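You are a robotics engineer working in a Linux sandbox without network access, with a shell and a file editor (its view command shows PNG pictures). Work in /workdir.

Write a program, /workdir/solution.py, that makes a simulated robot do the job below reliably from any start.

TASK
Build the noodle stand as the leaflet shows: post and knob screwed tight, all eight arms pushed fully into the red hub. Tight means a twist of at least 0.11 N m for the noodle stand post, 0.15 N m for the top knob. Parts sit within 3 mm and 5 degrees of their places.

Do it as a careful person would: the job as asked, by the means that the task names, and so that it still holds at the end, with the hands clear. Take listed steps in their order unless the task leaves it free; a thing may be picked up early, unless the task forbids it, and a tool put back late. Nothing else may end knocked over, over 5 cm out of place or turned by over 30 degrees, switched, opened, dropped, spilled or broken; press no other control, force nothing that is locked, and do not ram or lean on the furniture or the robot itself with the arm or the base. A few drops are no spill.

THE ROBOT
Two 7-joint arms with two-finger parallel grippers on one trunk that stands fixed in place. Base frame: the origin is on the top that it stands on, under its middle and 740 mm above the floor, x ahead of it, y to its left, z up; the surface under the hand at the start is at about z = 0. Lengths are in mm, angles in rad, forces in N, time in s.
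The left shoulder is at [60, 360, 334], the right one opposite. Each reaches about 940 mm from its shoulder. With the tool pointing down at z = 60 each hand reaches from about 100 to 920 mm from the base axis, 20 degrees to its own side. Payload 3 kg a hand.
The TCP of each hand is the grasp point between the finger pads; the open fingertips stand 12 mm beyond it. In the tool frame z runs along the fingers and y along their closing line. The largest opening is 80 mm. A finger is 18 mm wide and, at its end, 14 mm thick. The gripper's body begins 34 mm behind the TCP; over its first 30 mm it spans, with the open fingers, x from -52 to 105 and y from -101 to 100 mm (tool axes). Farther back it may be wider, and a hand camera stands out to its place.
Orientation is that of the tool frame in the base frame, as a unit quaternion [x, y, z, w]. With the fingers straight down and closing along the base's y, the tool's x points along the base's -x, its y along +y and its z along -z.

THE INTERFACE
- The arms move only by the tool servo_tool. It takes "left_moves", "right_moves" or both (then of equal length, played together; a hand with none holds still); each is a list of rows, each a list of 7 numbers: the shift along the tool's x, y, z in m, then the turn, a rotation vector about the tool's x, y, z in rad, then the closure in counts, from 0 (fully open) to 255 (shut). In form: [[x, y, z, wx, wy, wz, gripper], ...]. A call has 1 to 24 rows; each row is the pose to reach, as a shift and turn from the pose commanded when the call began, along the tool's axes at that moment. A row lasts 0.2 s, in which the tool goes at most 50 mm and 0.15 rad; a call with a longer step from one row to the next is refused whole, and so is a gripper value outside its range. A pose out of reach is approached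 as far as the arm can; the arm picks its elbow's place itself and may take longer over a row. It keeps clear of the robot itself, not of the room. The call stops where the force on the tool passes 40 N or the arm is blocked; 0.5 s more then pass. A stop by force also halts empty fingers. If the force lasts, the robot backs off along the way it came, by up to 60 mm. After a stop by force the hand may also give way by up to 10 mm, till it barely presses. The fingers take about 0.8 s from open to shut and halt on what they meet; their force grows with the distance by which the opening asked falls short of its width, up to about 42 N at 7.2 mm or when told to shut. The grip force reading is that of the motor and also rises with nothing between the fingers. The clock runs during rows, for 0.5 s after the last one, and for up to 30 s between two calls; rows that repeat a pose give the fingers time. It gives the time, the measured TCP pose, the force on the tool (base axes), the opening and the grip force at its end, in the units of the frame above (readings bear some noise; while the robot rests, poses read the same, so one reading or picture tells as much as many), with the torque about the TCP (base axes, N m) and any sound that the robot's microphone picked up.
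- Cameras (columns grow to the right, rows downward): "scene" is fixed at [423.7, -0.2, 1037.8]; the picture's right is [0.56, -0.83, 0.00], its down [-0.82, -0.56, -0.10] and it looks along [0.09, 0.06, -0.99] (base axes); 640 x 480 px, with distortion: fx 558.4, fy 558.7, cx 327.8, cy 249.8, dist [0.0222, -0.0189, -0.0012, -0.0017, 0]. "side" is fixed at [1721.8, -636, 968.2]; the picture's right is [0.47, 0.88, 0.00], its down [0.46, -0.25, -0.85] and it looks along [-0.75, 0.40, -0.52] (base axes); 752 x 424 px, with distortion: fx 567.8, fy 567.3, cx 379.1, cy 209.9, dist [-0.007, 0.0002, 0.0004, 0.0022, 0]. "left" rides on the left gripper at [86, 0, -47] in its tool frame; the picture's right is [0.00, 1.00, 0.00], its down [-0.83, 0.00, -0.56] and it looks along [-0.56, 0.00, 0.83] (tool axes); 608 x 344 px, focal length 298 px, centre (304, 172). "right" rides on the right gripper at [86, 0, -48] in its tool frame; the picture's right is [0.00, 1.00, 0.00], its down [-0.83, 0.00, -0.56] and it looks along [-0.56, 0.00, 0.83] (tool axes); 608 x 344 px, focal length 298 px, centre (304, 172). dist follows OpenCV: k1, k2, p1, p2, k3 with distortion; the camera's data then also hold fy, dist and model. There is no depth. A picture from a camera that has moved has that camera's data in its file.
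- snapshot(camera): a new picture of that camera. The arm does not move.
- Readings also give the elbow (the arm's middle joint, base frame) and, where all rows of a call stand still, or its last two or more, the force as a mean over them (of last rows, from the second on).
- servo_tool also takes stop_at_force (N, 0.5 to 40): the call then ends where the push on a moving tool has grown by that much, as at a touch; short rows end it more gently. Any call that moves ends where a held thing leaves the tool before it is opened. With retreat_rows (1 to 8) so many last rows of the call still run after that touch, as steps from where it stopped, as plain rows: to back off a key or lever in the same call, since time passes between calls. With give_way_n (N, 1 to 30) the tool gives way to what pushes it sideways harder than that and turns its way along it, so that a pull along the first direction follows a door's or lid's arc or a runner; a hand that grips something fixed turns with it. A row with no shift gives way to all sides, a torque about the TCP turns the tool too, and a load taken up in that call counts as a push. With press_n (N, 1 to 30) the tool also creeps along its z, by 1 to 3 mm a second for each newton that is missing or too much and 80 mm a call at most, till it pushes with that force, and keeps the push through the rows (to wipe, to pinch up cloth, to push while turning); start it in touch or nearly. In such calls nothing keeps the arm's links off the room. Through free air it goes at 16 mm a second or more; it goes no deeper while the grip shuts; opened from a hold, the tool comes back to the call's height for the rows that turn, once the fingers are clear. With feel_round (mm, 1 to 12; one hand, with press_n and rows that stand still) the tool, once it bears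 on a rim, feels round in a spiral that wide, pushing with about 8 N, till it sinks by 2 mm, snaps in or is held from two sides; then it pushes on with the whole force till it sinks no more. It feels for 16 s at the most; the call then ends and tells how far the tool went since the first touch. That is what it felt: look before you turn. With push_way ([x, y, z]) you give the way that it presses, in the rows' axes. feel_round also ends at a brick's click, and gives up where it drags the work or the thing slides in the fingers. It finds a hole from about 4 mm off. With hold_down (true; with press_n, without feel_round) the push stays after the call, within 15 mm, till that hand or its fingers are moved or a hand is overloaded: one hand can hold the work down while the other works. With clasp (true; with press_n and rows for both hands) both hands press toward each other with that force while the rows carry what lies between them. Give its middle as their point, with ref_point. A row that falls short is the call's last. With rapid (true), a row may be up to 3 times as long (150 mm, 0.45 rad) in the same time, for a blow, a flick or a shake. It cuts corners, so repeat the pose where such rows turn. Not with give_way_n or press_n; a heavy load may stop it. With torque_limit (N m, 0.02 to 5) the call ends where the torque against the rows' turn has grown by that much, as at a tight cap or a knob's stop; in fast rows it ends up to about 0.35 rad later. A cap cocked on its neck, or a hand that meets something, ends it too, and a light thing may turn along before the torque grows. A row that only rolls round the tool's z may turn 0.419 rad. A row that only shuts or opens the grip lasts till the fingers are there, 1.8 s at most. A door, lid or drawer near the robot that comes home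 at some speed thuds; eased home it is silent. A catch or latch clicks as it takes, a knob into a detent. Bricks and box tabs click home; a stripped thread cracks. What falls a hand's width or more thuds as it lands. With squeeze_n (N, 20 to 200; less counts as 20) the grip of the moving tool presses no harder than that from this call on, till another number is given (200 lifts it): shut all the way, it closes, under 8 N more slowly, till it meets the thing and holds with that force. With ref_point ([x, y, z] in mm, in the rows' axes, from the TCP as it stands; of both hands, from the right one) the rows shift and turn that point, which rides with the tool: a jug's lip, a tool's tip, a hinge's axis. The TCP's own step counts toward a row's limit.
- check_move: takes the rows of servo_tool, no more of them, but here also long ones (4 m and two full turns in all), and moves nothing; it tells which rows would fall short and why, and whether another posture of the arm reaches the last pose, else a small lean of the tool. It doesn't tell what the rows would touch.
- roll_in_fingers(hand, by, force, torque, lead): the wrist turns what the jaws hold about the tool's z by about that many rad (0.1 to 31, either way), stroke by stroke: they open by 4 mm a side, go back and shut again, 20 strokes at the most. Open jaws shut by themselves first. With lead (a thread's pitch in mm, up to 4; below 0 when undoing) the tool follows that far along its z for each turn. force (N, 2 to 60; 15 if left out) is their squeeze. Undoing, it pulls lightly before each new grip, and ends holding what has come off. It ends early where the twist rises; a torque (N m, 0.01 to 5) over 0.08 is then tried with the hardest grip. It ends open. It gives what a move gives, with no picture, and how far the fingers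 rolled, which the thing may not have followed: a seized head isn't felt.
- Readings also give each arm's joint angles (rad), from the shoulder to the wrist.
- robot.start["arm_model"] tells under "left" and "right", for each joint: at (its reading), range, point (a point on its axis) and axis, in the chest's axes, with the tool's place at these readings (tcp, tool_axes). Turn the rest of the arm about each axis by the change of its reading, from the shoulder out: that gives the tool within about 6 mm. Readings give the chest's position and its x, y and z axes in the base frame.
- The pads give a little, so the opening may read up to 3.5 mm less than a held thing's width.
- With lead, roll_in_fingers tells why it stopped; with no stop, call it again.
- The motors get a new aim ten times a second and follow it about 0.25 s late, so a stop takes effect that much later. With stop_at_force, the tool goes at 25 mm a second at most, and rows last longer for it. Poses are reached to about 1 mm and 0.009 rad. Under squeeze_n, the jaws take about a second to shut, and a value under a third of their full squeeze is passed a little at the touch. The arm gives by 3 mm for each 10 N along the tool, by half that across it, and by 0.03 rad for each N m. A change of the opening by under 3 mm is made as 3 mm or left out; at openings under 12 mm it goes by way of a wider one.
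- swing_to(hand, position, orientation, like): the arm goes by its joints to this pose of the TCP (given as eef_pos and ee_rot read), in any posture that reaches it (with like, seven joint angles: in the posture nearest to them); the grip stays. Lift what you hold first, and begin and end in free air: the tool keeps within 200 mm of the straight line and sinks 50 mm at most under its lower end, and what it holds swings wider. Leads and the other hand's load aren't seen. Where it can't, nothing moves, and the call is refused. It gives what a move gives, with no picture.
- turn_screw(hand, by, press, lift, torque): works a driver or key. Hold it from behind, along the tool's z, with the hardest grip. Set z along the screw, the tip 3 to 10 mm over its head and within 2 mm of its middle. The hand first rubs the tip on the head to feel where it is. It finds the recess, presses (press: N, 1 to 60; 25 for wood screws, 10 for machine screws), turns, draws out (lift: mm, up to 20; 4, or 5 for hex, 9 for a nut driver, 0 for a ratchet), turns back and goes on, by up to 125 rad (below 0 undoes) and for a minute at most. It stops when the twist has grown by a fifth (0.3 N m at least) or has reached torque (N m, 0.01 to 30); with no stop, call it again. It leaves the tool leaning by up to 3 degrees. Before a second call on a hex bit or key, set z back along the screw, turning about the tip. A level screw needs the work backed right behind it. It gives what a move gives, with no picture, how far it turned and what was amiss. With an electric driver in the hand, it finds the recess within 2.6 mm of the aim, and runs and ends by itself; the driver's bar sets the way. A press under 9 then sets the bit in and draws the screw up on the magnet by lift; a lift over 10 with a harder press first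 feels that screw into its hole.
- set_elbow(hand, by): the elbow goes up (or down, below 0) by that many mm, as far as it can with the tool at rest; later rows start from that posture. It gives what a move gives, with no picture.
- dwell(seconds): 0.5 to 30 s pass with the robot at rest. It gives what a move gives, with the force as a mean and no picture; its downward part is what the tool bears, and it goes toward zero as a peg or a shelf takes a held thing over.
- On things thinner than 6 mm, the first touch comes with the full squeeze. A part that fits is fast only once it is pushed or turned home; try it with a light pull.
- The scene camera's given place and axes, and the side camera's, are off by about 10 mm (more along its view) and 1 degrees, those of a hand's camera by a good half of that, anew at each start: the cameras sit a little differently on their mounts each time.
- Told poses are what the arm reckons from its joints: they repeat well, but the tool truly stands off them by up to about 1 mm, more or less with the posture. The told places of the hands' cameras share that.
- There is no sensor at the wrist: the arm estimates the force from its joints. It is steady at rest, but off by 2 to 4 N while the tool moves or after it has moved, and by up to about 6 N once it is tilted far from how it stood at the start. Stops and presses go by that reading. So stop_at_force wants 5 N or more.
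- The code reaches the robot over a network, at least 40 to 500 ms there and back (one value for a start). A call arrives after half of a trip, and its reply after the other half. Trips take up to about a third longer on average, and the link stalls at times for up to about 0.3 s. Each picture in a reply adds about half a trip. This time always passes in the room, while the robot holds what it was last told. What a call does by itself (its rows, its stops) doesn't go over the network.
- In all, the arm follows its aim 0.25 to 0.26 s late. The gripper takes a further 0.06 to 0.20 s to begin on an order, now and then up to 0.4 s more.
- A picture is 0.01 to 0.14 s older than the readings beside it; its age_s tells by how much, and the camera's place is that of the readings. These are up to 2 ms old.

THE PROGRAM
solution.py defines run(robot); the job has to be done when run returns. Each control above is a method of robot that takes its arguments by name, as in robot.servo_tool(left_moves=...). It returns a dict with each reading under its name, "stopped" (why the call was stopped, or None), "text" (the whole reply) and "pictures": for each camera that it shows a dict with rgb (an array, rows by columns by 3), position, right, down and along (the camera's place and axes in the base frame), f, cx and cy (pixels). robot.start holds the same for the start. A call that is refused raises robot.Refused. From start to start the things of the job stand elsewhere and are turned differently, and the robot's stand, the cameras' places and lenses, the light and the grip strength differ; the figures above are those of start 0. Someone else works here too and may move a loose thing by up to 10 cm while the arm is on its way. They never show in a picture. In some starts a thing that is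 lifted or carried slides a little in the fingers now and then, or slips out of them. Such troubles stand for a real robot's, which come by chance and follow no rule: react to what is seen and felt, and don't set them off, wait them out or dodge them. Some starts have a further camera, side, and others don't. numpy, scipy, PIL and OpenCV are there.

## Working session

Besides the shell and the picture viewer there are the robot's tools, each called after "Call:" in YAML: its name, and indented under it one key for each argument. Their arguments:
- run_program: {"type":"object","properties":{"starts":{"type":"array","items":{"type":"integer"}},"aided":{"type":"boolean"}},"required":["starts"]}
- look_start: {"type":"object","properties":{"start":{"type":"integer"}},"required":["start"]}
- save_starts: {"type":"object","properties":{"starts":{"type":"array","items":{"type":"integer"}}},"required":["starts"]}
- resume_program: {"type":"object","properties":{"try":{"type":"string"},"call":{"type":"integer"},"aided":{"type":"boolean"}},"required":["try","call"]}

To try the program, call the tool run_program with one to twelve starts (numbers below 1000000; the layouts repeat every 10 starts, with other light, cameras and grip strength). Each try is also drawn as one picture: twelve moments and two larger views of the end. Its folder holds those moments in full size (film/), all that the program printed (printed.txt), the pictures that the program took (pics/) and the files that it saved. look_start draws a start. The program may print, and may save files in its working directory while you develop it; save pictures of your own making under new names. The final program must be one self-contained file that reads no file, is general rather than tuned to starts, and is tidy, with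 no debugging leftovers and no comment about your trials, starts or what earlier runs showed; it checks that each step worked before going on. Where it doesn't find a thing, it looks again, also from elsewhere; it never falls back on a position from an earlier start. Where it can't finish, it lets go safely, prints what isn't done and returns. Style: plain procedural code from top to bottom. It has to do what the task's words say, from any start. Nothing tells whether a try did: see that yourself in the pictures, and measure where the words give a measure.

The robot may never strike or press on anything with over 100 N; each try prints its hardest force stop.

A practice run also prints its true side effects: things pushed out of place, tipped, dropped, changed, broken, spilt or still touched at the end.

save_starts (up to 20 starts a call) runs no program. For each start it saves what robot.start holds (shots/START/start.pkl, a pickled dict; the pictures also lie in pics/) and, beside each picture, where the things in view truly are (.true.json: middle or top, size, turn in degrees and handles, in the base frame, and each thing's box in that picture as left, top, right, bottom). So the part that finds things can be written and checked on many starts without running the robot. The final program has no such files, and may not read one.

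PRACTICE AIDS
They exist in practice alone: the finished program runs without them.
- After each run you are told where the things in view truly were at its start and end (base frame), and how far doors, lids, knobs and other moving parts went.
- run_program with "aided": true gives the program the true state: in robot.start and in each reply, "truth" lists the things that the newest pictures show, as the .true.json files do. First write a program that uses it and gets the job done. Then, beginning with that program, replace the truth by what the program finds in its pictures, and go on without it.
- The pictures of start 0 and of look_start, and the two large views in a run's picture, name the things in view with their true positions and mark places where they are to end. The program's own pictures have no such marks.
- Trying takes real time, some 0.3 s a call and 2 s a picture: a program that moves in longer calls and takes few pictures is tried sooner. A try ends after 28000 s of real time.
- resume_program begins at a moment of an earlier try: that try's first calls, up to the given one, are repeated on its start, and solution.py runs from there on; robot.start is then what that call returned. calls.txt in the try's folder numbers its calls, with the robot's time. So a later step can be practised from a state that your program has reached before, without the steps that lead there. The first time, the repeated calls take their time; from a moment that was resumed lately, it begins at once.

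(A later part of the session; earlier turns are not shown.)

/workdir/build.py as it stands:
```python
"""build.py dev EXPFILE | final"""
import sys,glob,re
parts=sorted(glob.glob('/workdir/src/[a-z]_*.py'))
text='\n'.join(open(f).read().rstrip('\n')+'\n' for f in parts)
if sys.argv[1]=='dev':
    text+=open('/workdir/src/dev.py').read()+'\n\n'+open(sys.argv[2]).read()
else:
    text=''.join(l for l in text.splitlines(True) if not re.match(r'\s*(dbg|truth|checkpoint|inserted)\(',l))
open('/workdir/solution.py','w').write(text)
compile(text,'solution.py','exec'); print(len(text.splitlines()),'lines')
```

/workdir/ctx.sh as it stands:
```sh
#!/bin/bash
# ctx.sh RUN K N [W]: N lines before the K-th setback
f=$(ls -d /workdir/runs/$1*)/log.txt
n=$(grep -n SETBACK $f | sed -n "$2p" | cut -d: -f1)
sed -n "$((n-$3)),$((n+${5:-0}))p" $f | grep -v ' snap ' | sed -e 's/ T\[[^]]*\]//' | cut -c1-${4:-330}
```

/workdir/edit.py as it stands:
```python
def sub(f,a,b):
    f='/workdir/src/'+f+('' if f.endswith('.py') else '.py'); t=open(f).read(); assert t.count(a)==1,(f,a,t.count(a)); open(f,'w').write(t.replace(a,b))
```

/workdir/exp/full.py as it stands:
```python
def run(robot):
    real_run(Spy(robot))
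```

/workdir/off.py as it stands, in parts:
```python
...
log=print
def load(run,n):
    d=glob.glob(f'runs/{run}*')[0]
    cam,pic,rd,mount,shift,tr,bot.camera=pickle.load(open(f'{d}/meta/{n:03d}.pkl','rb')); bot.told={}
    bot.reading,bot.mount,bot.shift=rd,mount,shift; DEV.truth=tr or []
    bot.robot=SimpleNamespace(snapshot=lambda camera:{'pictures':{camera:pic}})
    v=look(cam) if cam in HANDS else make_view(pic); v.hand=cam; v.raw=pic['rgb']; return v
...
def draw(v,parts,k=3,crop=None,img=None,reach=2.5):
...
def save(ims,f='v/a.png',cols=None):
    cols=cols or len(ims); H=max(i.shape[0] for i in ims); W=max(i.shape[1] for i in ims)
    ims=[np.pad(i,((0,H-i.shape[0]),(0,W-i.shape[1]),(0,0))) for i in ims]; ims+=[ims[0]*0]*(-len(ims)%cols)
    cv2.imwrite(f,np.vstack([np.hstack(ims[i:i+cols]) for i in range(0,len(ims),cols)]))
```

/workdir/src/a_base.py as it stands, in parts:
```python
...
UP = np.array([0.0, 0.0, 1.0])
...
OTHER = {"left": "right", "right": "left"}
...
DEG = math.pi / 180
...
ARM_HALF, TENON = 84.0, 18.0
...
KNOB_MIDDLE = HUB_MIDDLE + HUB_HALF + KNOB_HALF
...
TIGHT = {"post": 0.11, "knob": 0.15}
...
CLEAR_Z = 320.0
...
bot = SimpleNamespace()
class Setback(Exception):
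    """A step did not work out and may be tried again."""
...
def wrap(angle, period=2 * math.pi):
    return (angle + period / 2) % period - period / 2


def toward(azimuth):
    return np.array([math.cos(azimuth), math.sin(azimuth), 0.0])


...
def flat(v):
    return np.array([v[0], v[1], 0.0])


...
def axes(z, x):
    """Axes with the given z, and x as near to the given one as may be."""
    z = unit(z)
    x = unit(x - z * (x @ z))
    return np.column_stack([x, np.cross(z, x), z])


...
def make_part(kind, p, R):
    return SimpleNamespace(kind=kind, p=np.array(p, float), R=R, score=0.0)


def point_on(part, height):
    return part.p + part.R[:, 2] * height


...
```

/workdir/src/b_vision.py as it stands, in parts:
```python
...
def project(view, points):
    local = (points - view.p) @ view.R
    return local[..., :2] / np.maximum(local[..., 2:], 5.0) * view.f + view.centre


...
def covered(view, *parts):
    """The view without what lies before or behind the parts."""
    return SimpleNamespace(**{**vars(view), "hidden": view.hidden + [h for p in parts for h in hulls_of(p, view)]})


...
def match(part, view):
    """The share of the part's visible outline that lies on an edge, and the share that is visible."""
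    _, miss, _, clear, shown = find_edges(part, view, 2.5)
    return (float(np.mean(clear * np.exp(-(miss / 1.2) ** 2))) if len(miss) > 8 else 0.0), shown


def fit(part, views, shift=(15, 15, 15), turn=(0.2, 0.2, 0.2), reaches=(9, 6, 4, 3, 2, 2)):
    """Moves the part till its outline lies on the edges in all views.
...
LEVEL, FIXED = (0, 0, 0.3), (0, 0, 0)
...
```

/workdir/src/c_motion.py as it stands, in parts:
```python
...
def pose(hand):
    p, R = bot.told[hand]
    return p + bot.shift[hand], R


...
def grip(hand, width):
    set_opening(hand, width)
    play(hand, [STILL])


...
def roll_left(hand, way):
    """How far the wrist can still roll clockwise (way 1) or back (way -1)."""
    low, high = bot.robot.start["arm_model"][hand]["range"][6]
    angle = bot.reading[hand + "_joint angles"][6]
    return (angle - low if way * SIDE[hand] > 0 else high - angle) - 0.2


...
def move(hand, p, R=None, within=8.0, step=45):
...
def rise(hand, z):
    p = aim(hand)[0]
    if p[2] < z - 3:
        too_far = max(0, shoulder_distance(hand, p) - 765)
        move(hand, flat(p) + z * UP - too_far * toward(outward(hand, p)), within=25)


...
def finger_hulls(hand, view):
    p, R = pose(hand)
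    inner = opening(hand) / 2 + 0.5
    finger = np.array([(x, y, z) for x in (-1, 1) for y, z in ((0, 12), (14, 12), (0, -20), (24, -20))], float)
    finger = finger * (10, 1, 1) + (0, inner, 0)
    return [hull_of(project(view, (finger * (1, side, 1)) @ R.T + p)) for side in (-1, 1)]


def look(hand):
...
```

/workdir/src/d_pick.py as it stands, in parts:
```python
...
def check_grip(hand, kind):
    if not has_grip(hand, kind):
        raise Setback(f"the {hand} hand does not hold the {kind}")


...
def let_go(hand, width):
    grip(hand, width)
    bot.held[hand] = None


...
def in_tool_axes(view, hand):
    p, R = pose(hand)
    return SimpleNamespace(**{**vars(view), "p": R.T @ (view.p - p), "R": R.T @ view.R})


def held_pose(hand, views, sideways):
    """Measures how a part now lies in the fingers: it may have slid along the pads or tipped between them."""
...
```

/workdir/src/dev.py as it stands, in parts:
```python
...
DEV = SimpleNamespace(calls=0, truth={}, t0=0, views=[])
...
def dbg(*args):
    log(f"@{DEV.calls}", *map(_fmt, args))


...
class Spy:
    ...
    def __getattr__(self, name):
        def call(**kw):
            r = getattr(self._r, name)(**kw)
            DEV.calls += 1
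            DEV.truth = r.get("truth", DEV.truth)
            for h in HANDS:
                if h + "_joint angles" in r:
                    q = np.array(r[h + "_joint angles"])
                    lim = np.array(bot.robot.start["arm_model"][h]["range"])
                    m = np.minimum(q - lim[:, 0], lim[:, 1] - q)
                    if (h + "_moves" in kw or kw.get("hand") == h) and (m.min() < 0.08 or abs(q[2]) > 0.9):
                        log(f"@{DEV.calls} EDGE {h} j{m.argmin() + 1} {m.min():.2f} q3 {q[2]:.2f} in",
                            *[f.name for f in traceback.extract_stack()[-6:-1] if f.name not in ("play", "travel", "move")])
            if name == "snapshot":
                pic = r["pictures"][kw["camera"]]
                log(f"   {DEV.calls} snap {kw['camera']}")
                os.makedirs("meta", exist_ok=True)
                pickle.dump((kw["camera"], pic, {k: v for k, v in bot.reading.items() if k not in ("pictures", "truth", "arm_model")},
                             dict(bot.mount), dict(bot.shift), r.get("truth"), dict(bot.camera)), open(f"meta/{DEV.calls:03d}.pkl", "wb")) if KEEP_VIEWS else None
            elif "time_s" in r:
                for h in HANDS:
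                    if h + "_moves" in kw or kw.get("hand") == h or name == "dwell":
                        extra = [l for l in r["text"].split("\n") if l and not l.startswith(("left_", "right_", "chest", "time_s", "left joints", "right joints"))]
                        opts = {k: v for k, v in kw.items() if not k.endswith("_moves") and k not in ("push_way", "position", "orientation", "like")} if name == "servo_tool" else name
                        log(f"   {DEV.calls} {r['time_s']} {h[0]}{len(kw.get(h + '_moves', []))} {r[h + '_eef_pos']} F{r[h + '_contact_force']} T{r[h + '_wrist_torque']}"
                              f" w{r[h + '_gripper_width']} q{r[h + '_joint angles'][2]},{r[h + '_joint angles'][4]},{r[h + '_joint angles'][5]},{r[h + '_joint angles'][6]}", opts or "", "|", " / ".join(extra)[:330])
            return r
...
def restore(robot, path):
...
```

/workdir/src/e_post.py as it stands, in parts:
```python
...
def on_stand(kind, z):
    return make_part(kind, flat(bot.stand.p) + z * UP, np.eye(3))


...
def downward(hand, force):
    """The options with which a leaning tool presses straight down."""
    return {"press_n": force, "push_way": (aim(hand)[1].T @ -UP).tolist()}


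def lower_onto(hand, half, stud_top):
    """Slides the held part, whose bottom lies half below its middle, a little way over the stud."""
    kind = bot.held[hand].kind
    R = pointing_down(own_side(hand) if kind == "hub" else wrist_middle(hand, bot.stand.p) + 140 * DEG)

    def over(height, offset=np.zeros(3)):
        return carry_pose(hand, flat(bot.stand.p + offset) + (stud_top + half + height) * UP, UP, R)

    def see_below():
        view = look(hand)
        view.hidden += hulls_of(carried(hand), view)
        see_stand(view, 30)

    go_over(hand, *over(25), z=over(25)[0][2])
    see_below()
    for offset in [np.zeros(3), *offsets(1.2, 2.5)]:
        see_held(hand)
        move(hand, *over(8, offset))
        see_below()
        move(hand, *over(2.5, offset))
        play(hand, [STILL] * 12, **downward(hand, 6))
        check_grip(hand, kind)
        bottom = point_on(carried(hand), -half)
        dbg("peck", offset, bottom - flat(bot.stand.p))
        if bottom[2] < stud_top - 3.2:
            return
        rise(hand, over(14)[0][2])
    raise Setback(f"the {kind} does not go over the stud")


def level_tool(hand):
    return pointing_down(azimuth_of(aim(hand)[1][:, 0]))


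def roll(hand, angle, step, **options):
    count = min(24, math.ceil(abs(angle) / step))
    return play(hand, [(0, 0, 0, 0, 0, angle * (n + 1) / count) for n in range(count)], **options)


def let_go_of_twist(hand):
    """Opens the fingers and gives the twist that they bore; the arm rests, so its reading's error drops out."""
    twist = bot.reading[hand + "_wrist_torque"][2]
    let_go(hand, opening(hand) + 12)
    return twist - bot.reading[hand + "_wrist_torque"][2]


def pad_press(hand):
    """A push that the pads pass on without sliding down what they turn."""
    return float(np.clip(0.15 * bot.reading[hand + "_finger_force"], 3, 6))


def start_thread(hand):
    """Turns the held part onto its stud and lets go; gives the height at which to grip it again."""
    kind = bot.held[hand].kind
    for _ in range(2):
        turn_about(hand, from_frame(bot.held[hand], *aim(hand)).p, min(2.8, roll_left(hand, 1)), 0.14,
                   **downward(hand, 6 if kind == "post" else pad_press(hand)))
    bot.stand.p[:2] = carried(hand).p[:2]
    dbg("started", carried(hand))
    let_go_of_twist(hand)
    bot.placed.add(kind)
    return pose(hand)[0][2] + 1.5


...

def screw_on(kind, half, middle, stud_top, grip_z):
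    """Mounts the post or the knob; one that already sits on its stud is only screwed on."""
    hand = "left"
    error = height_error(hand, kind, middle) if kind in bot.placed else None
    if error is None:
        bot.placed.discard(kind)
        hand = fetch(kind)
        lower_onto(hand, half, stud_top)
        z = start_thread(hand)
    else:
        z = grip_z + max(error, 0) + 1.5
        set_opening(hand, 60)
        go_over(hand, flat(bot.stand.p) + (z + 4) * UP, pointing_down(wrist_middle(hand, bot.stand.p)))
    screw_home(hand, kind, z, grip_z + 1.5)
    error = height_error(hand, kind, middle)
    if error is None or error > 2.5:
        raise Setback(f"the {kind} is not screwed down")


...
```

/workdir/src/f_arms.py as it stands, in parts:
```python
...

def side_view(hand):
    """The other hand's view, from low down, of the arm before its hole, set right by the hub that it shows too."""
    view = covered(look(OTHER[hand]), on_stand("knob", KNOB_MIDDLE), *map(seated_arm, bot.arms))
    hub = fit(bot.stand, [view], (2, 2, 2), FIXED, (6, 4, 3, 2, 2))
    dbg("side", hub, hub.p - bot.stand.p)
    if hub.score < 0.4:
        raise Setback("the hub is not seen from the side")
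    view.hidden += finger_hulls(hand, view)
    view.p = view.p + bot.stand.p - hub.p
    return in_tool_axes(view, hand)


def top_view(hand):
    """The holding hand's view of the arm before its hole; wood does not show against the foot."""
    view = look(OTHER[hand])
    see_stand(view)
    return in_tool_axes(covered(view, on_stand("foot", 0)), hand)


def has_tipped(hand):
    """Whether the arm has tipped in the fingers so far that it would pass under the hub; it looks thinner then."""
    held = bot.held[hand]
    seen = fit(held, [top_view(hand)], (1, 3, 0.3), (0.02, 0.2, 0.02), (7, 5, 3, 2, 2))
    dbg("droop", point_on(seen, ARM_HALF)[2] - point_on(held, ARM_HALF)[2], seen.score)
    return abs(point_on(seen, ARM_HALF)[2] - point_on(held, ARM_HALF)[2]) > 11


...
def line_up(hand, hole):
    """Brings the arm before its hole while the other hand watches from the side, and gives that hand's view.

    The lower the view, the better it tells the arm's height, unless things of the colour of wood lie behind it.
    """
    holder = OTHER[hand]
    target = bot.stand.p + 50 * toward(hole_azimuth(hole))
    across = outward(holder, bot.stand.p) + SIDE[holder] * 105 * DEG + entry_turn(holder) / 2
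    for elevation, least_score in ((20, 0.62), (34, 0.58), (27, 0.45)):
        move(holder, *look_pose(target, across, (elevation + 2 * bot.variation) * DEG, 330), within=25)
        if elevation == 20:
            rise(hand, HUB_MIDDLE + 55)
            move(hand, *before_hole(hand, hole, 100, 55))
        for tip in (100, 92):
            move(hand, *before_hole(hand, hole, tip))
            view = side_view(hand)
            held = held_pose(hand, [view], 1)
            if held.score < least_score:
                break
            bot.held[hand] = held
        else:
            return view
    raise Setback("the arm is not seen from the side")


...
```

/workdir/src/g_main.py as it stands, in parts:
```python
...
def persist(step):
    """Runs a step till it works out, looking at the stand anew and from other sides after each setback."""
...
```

```bash
cd /workdir && cat > t16.py <<'E'
from off import *
import re,ast
ims=[]
for run,n in (('045_start41',273),('045_start41',573),('045_start41',476)):
    l=[l for l in open(f'runs/{run}/log.txt') if l.startswith(f'@{n} side')][0]
    m=re.search(r'<crown (\[.*?\]) yaw([-\d.]+)',l); hub=make_part('crown',ast.literal_eval(m[1]),axes(UP,toward(float(m[2])*DEG)))
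    v=load(run,n); bot.stand=hub; v=covered(v,on_stand('knob',KNOB_MIDDLE))
    c=project(v,hub.p[None])[0].astype(int); crop=(c[0]-45,c[1]-35,c[0]+45,c[1]+45)
    ims+= [draw(v,[hub],k=5,crop=crop), draw(v,[hub],k=5,crop=crop,img=v.red)]
    print(n,match(hub,v), v.rgb[c[1]-8,c[0]-10], v.red[c[1]-8,c[0]-10], v.raw[c[1]-8,c[0]-10])
save(ims[::2]+ims[1::2],cols=3)
E
python3 t16.py
```

```text
273 (0.39920484781490545, np.float64(0.8305084745762712)) [176.82  62.8   61.17] 113.619644 [178  62  57]
573 (0.3795268695724002, np.float64(0.8151260504201681)) [176.26  59.4   54.6 ] 115.65406 [178  59  51]
476 (0.7090320667856422, np.float64(0.7952755905511811)) [161.85  48.07  43.96] 112.751724 [168  49  42]
```

View /workdir/v/a.png

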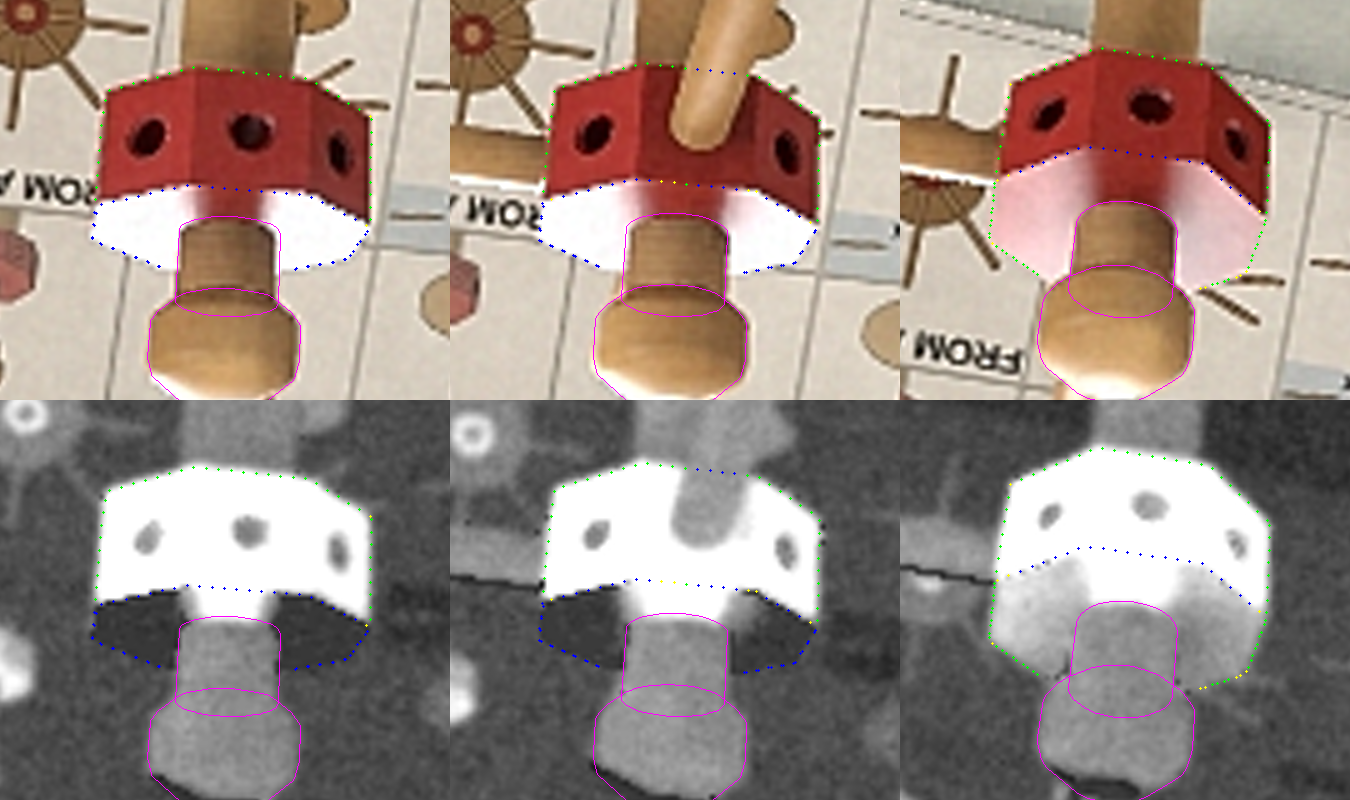

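```bash
cd /workdir && f=runs/045_start40/log.txt; n=$(grep -n "started <knob" $f | head -1 | cut -d: -f1); sed -n "$((n-4)),$((n+175))p" $f | grep -E "press_n|twist|SETB|started|height" | sed -e 's/ q[-0-9.,]* / /' -e "s/{'press_n': /P/" -e "s/'torque_limit'/tl/" | cut -c1-210
```

```text
   188 326.2 l20 [435.0, -5.8, 246.0] F[1.7, 4.3, 3.7] T[-0.78, 0.19, 0.13] w30.3 P3.405} | 
   189 330.2 l20 [434.3, -7.4, 245.4] F[-0.5, -0.8, -0.8] T[-0.15, 0.23, -0.09] w30.3 P3.4650000000000003} | left hand out of reach, approached as far as the arm can: row 16 (row 16: joint 7 at its end (1 is at
@189 started <knob [434.2, -6.6, 239.6] z[0.011, 0.0, 1.0] s0.00>
@190 EDGE left j7 -0.01 0.04 in start_thread let_go_of_twist let_go grip
   195 345.6 l24 [434.0, -6.6, 247.0] F[1.7, 1.6, 4.3] T[-0.26, 0.2, 0.08] w30.4 P3.375, tl: 0.4} | 
@196 twist -0.040 247.680 3.375
   201 361.0 l24 [433.8, -7.5, 246.3] F[0.6, -0.7, 4.6] T[-0.17, 0.36, -0.01] w30.4 P3.405, tl: 0.4} | 
@202 twist 0.050 246.980 3.405
   207 379.8 l24 [434.9, -6.8, 245.0] F[1.8, -0.7, 3.1] T[-0.18, -0.04, -0.06] w30.4 P3.4349999999999996, tl: 0.4} | 
@208 twist -0.020 245.980 3.435
   213 394.2 l24 [434.0, -6.6, 244.0] F[1.9, 0.9, 3.0] T[-0.35, 0.23, 0.19] w30.4 P3.48, tl: 0.4} | 
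@214 twist 0.020 244.980 3.480
   219 408.6 l24 [434.0, -6.9, 244.3] F[-1.7, -0.4, 2.3] T[-0.18, 0.14, 0.05] w30.4 P3.39, tl: 0.4} | 
@220 twist 0.130 244.980 3.390
   225 417.6 l10 [434.4, -6.5, 245.0] F[0.3, 2.1, 2.4] T[-0.39, 0.13, 0.23] w30.3 P3.4650000000000003} | 
@226 twist -0.020 245.680 3.465
   231 432.4 l24 [433.8, -6.6, 243.8] F[1.6, 1.5, 2.8] T[-0.29, 0.37, 0.04] w30.4 P3.405, tl: 0.4} | 
@232 twist 0.020 244.680 3.405
   237 447.6 l24 [433.9, -6.9, 242.5] F[1.1, 0.8, 3.5] T[-0.42, 0.16, 0.03] w30.4 P3.4499999999999997, tl: 0.4} | 
@238 twist 0.050 243.680 3.450
   243 464.7 l24 [433.9, -6.9, 242.3] F[0.5, 0.6, 2.7] T[-0.4, 0.36, 0.08] w30.4 P3.4349999999999996, tl: 0.4} | 
@244 twist 0.090 242.980 3.435
   249 474.3 l10 [434.4, -6.3, 243.2] F[0.7, 0.1, 5.1] T[-0.12, 0.09, 0.34] w30.4 P3.4349999999999996} | 
@250 twist 0.010 243.880 3.435
   255 488.1 l24 [434.4, -6.8, 242.5] F[1.5, 0.8, 2.2] T[-0.37, 0.14, 0.02] w30.4 P3.405, tl: 0.4} | 
@256 twist 0.030 243.180 3.405
   261 505.3 l24 [434.0, -6.7, 241.5] F[0.7, 0.3, 3.5] T[-0.34, 0.09, 0.05] w30.4 P3.405, tl: 0.4} | 
@262 twist 0.130 242.180 3.405
   267 514.1 l10 [434.0, -6.3, 242.3] F[0.4, 0.4, 2.3] T[-0.31, 0.04, 0.3] w30.4 P3.375} | 
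@268 twist 0.130 242.980 3.375
   273 523.7 l10 [434.7, -6.7, 243.6] F[-0.1, 0.2, 3.4] T[-0.24, 0.26, 0.18] w30.3 P3.48} | 
@274 twist 0.060 244.280 3.480
   279 537.1 l24 [434.2, -6.4, 242.8] F[0.5, 0.5, 2.2] T[-0.15, 0.16, 0.12] w30.4 P3.495, tl: 0.4} | 
@280 twist -0.040 243.480 3.495
   285 551.4 l24 [433.7, -6.9, 242.8] F[-1.6, 0.9, 2.9] T[-0.33, 0.01, -0.04] w30.4 P3.375, tl: 0.4} | 
@286 twist 0.000 243.480 3.375
   291 565.8 l24 [434.0, -6.2, 242.8] F[1.4, 3.0, 1.1] T[-0.48, 0.11, -0.02] w30.4 P3.42, tl: 0.4} | 
@292 twist -0.160 243.480 3.420
   297 580.4 l24 [434.1, -6.7, 242.4] F[0.0, 1.2, 2.4] T[-0.39, -0.04, 0.04] w30.4 P3.375, tl: 0.4} | 
@298 twist -0.210 243.080 3.375
   303 594.5 l24 [434.0, -6.6, 243.0] F[2.0, 3.1, 2.1] T[-0.5, 0.33, -0.04] w30.4 P3.42, tl: 0.4} | 
@304 twist -0.020 243.680 3.420
   309 609.7 l24 [434.4, -6.5, 243.0] F[0.1, 0.1, 2.9] T[-0.52, 0.12, 0.21] w30.4 P3.51, tl: 0.4} | 
@310 twist 0.130 243.680 3.510
   315 619.1 l10 [434.4, -7.2, 243.4] F[0.5, 0.6, 4.9] T[-0.15, 0.18, 0.21] w30.4 P3.405} | 
@316 twist 0.160 244.080 3.405
   321 628.2 l10 [434.1, -6.7, 243.5] F[-0.2, -0.1, 3.2] T[-0.19, 0.04, 0.26] w30.3 P3.4349999999999996} | 
@322 twist 0.130 244.180 3.435
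@322 SETBACK mount_knob the knob does not get tight
```

```bash
cd /workdir && python3 - <<'E'
from edit import sub
t=open('src/f_arms.py').read()
a=t.index('def side_view'); b=t.index('def top_view')
t=t[:a]+'''def side_view(hand):
    """The other hand's view of the arm before its hole, set right by the hub; gives how well that shows, too."""
    view = covered(look(OTHER[hand]), on_stand("knob", KNOB_MIDDLE), *map(seated_arm, bot.arms))
    hub = fit(bot.stand, [view], (2, 2, 2), FIXED, (6, 4, 3, 2, 2))
    dbg("side", hub, hub.p - bot.stand.p)
    view.hidden += finger_hulls(hand, view)
    view.p = view.p + bot.stand.p - hub.p
    return in_tool_axes(view, hand), hub.score


'''+t[b:]
open('src/f_arms.py','w').write(t)
sub('f_arms','''    for elevation, least_score in ((20, 0.62), (34, 0.58), (27, 0.45)):''','''    for elevation, least_score in ((20, 0.62), (34, 0.58), (42, 0.55), (28, 0.45)):''')
sub('f_arms','''            view = side_view(hand)
            held = held_pose(hand, [view], 1)
            if held.score < least_score:''','''            view, hub_score = side_view(hand)
            held = held_pose(hand, [view], 1)
            if min(held.score, hub_score + 0.15) < least_score:''')
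sub('f_arms','''    The lower the view, the better it tells the arm's height, unless things of the colour of wood lie behind it.''','''    A low view tells the arm's height best; a higher one helps against glare or a background like wood.''')
sub('f_arms','''point_on(held, ARM_HALF)[2]) > 11''','''point_on(held, ARM_HALF)[2]) > 13 + 4 * abs(bot.variation)''')
E
cat > exp/tight.py <<'E'
def yaws():
    y = {}
    bot.robot.snapshot(camera="scene")
    for t in DEV.truth:
        for k in ("foot", "post", "knob", "hub"):
            if k in t["name"]:
                y[k] = t["yaw"]
    if "foot" not in y or "knob" not in y:
        bot.robot.snapshot(camera="left")
        for t in DEV.truth:
            for k in ("foot", "post", "knob", "hub"):
                if k in t["name"]:
                    y[k] = t["yaw"]
    return y


def readings(hand, n=4):
    out = [bot.reading[hand + "_wrist_torque"][2]]
    for i in range(n):
        bot.reading = bot.robot.dwell(seconds=0.5 if i < 2 else 2.0)
        out.append(bot.reading[hand + "_wrist_torque"][2])
    return out


def screw_home(hand, kind, z, lowest):
    def stroke(angle, step, press, many):
        nonlocal z
        move(hand, flat(bot.stand.p) + (z + 4) * UP, level_tool(hand))
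        if roll_left(hand, 1) < angle + 0.2:
            roll(hand, -roll_left(hand, -1), 0.35)
        move(hand, flat(bot.stand.p) + z * UP, level_tool(hand))
        grip(hand, 0)
        ff = bot.reading[hand + "_finger_force"]
        roll(hand, min(angle, roll_left(hand, 1) - 0.2), step, **({"press_n": press} if press else {}))
        zz, fz = pose(hand)[0][2], bot.reading[hand + "_contact_force"][2]
        t1 = readings(hand, many)
        z = max(lowest, z - 1.0)
        let_go(hand, 44)
        t2 = readings(hand, many)
        y = yaws()
        rel = wrap((y.get(kind, 0) - y.get("foot", 0)) * DEG) / DEG
        dbg("STROKE", press, angle, "held", t1, "open", t2, "z", zz, "Fz", fz, bot.reading[hand + "_contact_force"][2], "rel", round(rel), y.get("foot"), ff)
        return rel
    last = None
    for _ in range(14):
        rel = stroke(4.0, 0.2, 3.4, 4 if _ < 2 else 0)
        if last is not None and abs(wrap((rel - last) * DEG)) < 3 * DEG:
            break
        last = rel
    for press in (1, 1, 2.5, 2.5, 4, 4, 5.5, 5.5, 7, 7, 9, 9):
        z = lowest
        stroke(0.3, 0.06, press, 3)
    rise(hand, CLEAR_Z)


def run(robot):
    restore(robot, "/workdir/runs/045_start40/state_3.pkl")
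    persist(mount_knob)
E
python3 build.py dev exp/tight.py; grep "CHECKPOINT 3" runs/045_start40/log.txt
```

```text
1719 lines
@161 CHECKPOINT 3
```

Call:
resume_program:
  try: "045_start40"
  call: 161
  aided: true

```text
start 40: the program ran to its end; ended at 739 s after 271 calls; force stops 0; side effects: none; picture: runs/046_start40/film.png
truly, at the start (base frame, mm): noodle stand foot middle [434.0, -7.0, 20.0], turned 112.0 degrees; arm hub middle [242.0, 79.0, 22.0], turned 135.0 degrees; drying arm middle [695.0, -112.0, 23.0], turned 48.0 degrees; drying arm middle [666.0, -143.0, 23.0], turned 48.0 degrees; drying arm middle [638.0, -174.0, 23.0], turned 48.0 degrees; drying arm middle [610.0, -205.0, 23.0], turned 48.0 degrees; drying arm middle [332.0, 263.0, 23.0], turned -135.0 degrees; drying arm middle [302.0, 233.0, 23.0], turned -135.0 degrees; drying arm middle [273.0, 204.0, 23.0], turned -135.0 degrees; drying arm middle [243.0, 174.0, 23.0], turned -135.0 degrees; noodle stand post middle [575.0, -256.0, 30.0], turned 48.0 degrees; top knob middle [166.0, 183.0, 28.0], turned -173.0 degrees; left noodle board middle [626.0, -193.0, 13.0], turned 138.0 degrees; right noodle board middle [254.0, 191.0, 11.0], turned 135.0 degrees; noodle stand leaflet middle [234.0, -226.0, 133.0], turned 123.0 degrees
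truly, at the end (base frame, mm): noodle stand foot middle [434.0, -11.0, 20.0], turned -122.0 degrees; arm hub middle [433.0, -11.0, 199.0], turned 1.0 degrees; drying arm middle [694.0, -113.0, 23.0], turned 48.0 degrees; drying arm middle [666.0, -144.0, 23.0], turned 48.0 degrees; drying arm middle [638.0, -175.0, 23.0], turned 47.0 degrees; drying arm middle [609.0, -206.0, 23.0], turned 47.0 degrees; drying arm middle [323.0, 258.0, 23.0], turned -134.0 degrees; drying arm middle [293.0, 228.0, 23.0], turned -134.0 degrees; drying arm middle [264.0, 198.0, 23.0], turned -134.0 degrees; drying arm middle [234.0, 168.0, 23.0], turned -134.0 degrees; noodle stand post middle [434.0, -11.0, 126.0], turned -9.0 degrees; top knob middle [434.0, -11.0, 231.0], turned 47.0 degrees; small yellow t-shirt middle [528.0, -574.0, 38.0], its own corners (two of the hem, then the upper outer ends) [[519.0, -566.0, 27.0], [523.0, -589.0, 5.0], [585.0, -548.0, 5.0], [499.0, -661.0, 7.0]], the middle of its top edge [566.0, -622.0, 5.0], 18% lying open; ironing basket middle [536.0, -577.0, 23.0], turned -135.0 degrees
```

```bash
cd /workdir && grep -E "STROKE|SETB|height" runs/046*/log.txt | sed -e 's/\(\.[0-9][0-9]\)0/\1/g' | cut -c1-200
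```

```text
@211 STROKE 3.40 4.00 held [0.10, 0.09, 0.10, 0.09, 0.10] open [0.10, 0.12, 0.10, 0.10, 0.10] z 245.68 Fz 5.60 3.80 rel 55 90.00 23.20
@226 STROKE 3.40 4.00 held [0.02, -0.01, -0.04, -0.03, -0.03] open [0.20, 0.21, 0.19, 0.22, 0.20] z 245.08 Fz 3.60 0.80 rel -168 85.00 23.00
@233 STROKE 3.40 4.00 held [0.01] open [-0.01] z 243.68 Fz 2.80 2.70 rel -30 78.00 22.80
@240 STROKE 3.40 4.00 held [0.07] open [0.06] z 242.78 Fz 1.90 1.90 rel 112 67.00 23.10
@247 STROKE 3.40 4.00 held [0.13] open [0.26] z 241.68 Fz 5.00 2.60 rel -106 56.00 22.60
@254 STROKE 3.40 4.00 held [0.00] open [0.11] z 240.38 Fz 4.80 2.40 rel 30 50.00 23.10
@261 STROKE 3.40 4.00 held [0.09] open [0.09] z 239.08 Fz 2.60 2.50 rel 171 40.00 23.40
@268 STROKE 3.40 4.00 held [0.00] open [0.01] z 238.28 Fz 3.60 3.40 rel -47 29.00 23.10
@275 STROKE 3.40 4.00 held [0.12] open [0.09] z 237.58 Fz 2.00 1.90 rel 176 -63.00 22.70
@282 STROKE 3.40 4.00 held [0.19] open [-0.14] z 237.98 Fz 3.80 1.40 rel 174 70.00 22.90
@294 STROKE 1 0.30 held [0.01, 0.01, 0.01, 0.01] open [-0.04, -0.02, -0.04, -0.04] z 237.98 Fz 0.20 2.80 rel 174 53.00 23.30
@306 STROKE 1 0.30 held [-0.06, -0.12, -0.09, -0.12] open [0.09, 0.10, 0.10, 0.08] z 240.28 Fz -0.80 2.20 rel 174 36.00 23.20
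@318 STROKE 2.50 0.30 held [0.10, 0.03, 0.01, 0.01] open [0.17, 0.16, 0.16, 0.14] z 238.88 Fz 2.80 2.40 rel 173 20.00 22.50
@331 STROKE 2.50 0.30 held [0.15, 0.14, 0.15, 0.14] open [0.29, 0.29, 0.29, 0.30] z 237.78 Fz 2.20 2.30 rel 173 3.00 22.90
@343 STROKE 4 0.30 held [0.14, 0.10, 0.06, 0.01] open [0.11, 0.10, 0.10, 0.11] z 239.28 Fz 5.60 2.80 rel 174 -14.00 23.00
@355 STROKE 4 0.30 held [0.22, 0.19, 0.17, 0.15] open [0.14, 0.14, 0.16, 0.14] z 238.38 Fz 3.00 2.50 rel 174 -31.00 23.30
@367 STROKE 5.50 0.30 held [0.37, 0.25, 0.20, 0.18] open [0.10, 0.11, 0.09, 0.11] z 237.48 Fz 7.10 2.50 rel 172 -46.00 23.00
@379 STROKE 5.50 0.30 held [0.35, 0.28, 0.23, 0.17] open [0.09, 0.13, 0.11, 0.09] z 237.38 Fz 5.80 1.50 rel 172 -62.00 22.70
@391 STROKE 7 0.30 held [0.20, 0.09, 0.06, 0.04] open [-0.03, -0.06, -0.04, -0.03] z 237.28 Fz 6.10 1.50 rel 171 -78.00 22.90
@403 STROKE 7 0.30 held [0.42, 0.29, 0.26, 0.23] open [0.14, 0.18, 0.17, 0.16] z 237.38 Fz 6.10 1.30 rel 171 -94.00 22.60
@415 STROKE 9 0.30 held [0.22, 0.18, 0.15, 0.10] open [0.03, 0.04, 0.03, 0.05] z 236.68 Fz 8.80 2.40 rel 169 -106.00 22.40
@427 STROKE 9 0.30 held [0.53, 0.43, 0.35, 0.34] open [0.23, 0.23, 0.23, 0.21] z 236.28 Fz 8.70 2.30 rel 169 -122.00 23.20
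@432 height <knob [433.4, -10.8, 230.4] z[0.0, 0.0, 1.0] s0.75> -0.605
```

```bash
cd /workdir && ./ctx.sh 045_start32 1 26 200 | sed -e 's/ q[-0-9.,]* / /' | grep -v "^@.*EDGE"; for r in runs/04[25]*; do echo -n "$r "; n=$(grep -n "started <knob" $r/log.txt | head -1 | cut -d: -f1); sed -n "$n,$((n+70))p" $r/log.txt | grep -B1 " twist " | grep -o "F\[[^]]*\]" | awk -F, '{printf "%s",$3}' | tr -d ']'; echo; done
```

```text
   208 375.5 l1 [572.9, -131.8, 243.3] F[1.9, 0.3, -2.6] w42.7  | 
   209 379.1 l14 [572.7, -131.8, 243.0] F[-1.7, -2.4, -0.2] w42.5  | 
   210 380.0 l1 [573.6, -132.2, 240.0] F[0.1, -1.8, -1.3] w42.5  | 
   211 381.4 l1 [573.8, -132.3, 240.2] F[0.5, -2.9, -1.5] w30.4  | 
   212 387.0 l24 [572.3, -132.9, 239.4] F[-2.8, 1.0, 7.2] w30.4 {'press_n': 3.0, 'torque_limit': 0.4} | 
   213 388.6 l1 [572.8, -133.4, 239.1] F[2.8, -1.8, 0.5] w42.5  | 
@213 twist 0.000 241.381 3.000
   214 389.5 l1 [575.8, -130.2, 241.8] F[-0.9, -0.7, -1.6] w42.5  | 
   215 393.1 l14 [576.0, -130.4, 241.4] F[-0.8, 0.5, -2.0] w42.9  | 
   216 394.0 l1 [574.8, -130.8, 239.3] F[-1.2, -0.8, -1.5] w42.9  | 
   217 395.2 l1 [574.4, -130.6, 239.1] F[-1.3, -2.1, -1.8] w30.4  | 
   218 402.3 l24 [576.2, -131.2, 236.9] F[5.6, -1.0, 2.9] w30.6 {'press_n': 3.0, 'torque_limit': 0.4} | 
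   219 403.9 l1 [576.4, -131.2, 236.8] F[1.4, -0.7, -2.4] w42.5  | 
@219 twist -0.030 240.381 3.000
   220 404.8 l1 [572.8, -131.1, 240.9] F[-1.9, -1.2, -3.3] w42.5  | 
   221 408.5 l14 [573.5, -131.1, 240.7] F[1.8, -1.7, -0.7] w42.9  | 
   222 409.4 l1 [573.4, -131.3, 237.7] F[1.5, -4.5, -0.7] w42.9  | 
   223 410.8 l1 [573.0, -131.3, 238.2] F[1.3, -4.1, 0.5] w30.6  | 
   224 415.5 l24 [572.8, -129.8, 232.6] F[-0.8, -3.3, -2.9] w0.0 {'press_n': 3.0, 'torque_limit': 0.4} | stopped in row 14 (left hand): the held thing left the tool; the com
   225 418.2 l10 [572.6, -131.3, 224.3] F[-0.3, -1.0, 1.6] w0.0 {'press_n': 3.0} | 
   226 419.8 l1 [572.4, -131.5, 224.4] F[-0.4, -1.0, -0.2] w12.1  | 
@226 twist -0.020 239.381 3.000
   227 420.7 l1 [574.8, -130.9, 239.4] F[-0.4, -1.4, -2.9] w12.1  | 
   228 423.2 l8 [574.0, -130.3, 240.6] F[-0.9, -1.8, -0.1] w11.4  | 
   229 424.1 l1 [573.5, -131.8, 239.5] F[-2.7, 0.3, 4.6] w11.4  | 
   230 425.3 l1 [573.6, -130.7, 237.6] F[-2.2, -0.8, 1.3] w0.0  | 
@230 SETBACK mount_knob the left hand does not hold the knob
runs/042_start30  0.7 0.8 0.9 0.6 0.7 0.2 0.3
runs/042_start31  -0.5 -0.7 -1.0 -0.9 0.1 -0.6 0.3 0.3 -0.3
runs/042_start32  -3.2 -1.8 -1.9 -1.9 -1.5 -1.3 -2.3 -0.7 0.5
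runs/042_start33  -0.9 0.1 -2.7 0.2 -0.6 0.4 0.1 -0.8
runs/042_start34  0.0 0.2 -1.3 0.3 -0.5 0.8 0.6
runs/042_start9  -0.1 -1.1 -1.9 0.6 1.1 0.4 -0.5
runs/045_start30  0.8 0.2 0.3 0.5 -0.4 -0.4 -0.4 1.1 0.1
runs/045_start32  -2.1 -1.9 -1.7 -2.3 -1.8 0.5 -2.4 -0.2
runs/045_start34  0.1 1.7 0.9 0.5 0.6 0.1 0.9 0.8 0.8
runs/045_start40  2.0 2.4 2.5 3.0 2.0 2.3 2.4 3.8 2.8
runs/045_start41  0.7 0.4 0.1 1.2 1.6 -0.3 1.2 0.6
runs/045_start46  1.2 -0.5 0.0 -1.4 -0.2 -0.7 -0.3 -0.9
```

```bash
cd /workdir && python3 - <<'E'
from edit import sub
t=open('src/e_post.py').read()
a=t.index('def pad_press'); b=t.index('def start_thread')
t=t[:a]+t[b:]
t=t.replace('**downward(hand, 6 if kind == "post" else pad_press(hand)))','**downward(hand, 6))')
a=t.index('def screw_home'); b=t.index('def screw_on')
t=t[:a]+'''def screw_home(hand, kind, z, lowest):
    """Turns a part, stroke by stroke, till it bears a tight thread's twist by more than the readings scatter.

    Each stroke ends slowly and with a firm push, which keeps the foot from turning along. The palm gives that push
    on the post's stud. On the knob only the pads give it, and they would work off it if they slipped for long.
    """
    twists, idle_forces = [], []
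    for _ in range(22):
        move(hand, flat(bot.stand.p) + (z + 4) * UP, level_tool(hand))
        roll(hand, -min(1.2 if twists else 6, roll_left(hand, -1)), 0.35)
        move(hand, flat(bot.stand.p) + z * UP, level_tool(hand))
        idle_forces.append(bot.reading[hand + "_contact_force"][2])
        grip(hand, 0)
        check_grip(hand, kind)
        pushes = (9, 13 + 2 * len(twists)) if kind == "post" else (2, bot.reading[hand + "_finger_force"] / 4 + len(twists))
        light, firm = np.clip(np.add(pushes, np.mean(idle_forces)), 1, 30).tolist()
        if not twists:
            roll(hand, roll_left(hand, 1) - 0.3, 0.2, press_n=light, torque_limit=0.4)
            check_grip(hand, kind)
        roll(hand, 0.24, 0.03, press_n=firm)
        check_grip(hand, kind)
        z = max(lowest, z - 1.0, pose(hand)[0][2] + 0.5)
        twist = let_go_of_twist(hand)
        twists = twists[-3:] + [twist] if twist > 0.07 else []
        dbg("twist", twist, z, firm)
        if len(twists) > 1 and np.mean(twists) > TIGHT[kind] + 0.07 / math.sqrt(len(twists)):
            rise(hand, CLEAR_Z)
            return
    raise Setback(f"the {kind} does not get tight")


'''+t[b:]
open('src/e_post.py','w').write(t)
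sub('dev','''            DEV.truth = r.get("truth", DEV.truth)
''','''            DEV.truth = r.get("truth", DEV.truth)
            y = {k: t["yaw"] for t in r.get("truth", []) for k in ("foot", "post", "knob") if k in t["name"] and t["tilt"] < 5}
            if len(y) == 3 and "knob" in getattr(bot, "placed", ()):
                rel = round(wrap(y["post"] - y["foot"], 360)), round(wrap(y["knob"] - y["post"], 360))
                if rel != getattr(DEV, "rel", None):
                    log(f"@{DEV.calls} REL {rel[0]} {rel[1]}")
                DEV.rel = rel
''')
E
python3 build.py dev exp/full.py
cat > tw.sh <<'E'
#!/bin/bash
for r in /workdir/runs/$1*; do echo $(basename $r); echo -n " twist: "; grep -E " twist |started" $r/log.txt | awk '{if ($2=="started") printf "| "; else printf "%d ", $3*100} END {print ""}'; echo -n " droop: "; grep " droop " $r/log.txt | awk '{printf "%.0f ", $3}'; echo -n " sides: $(grep -c ' side <' $r/log.txt) REL: "; grep " REL " $r/log.txt | awk '{k=$3"/"$4; if(!(k in s)) printf "%s ",k; s[k]=1; l=k} END {print "last " l}'; done
E
chmod +x tw.sh
```

```text
1670 lines
```

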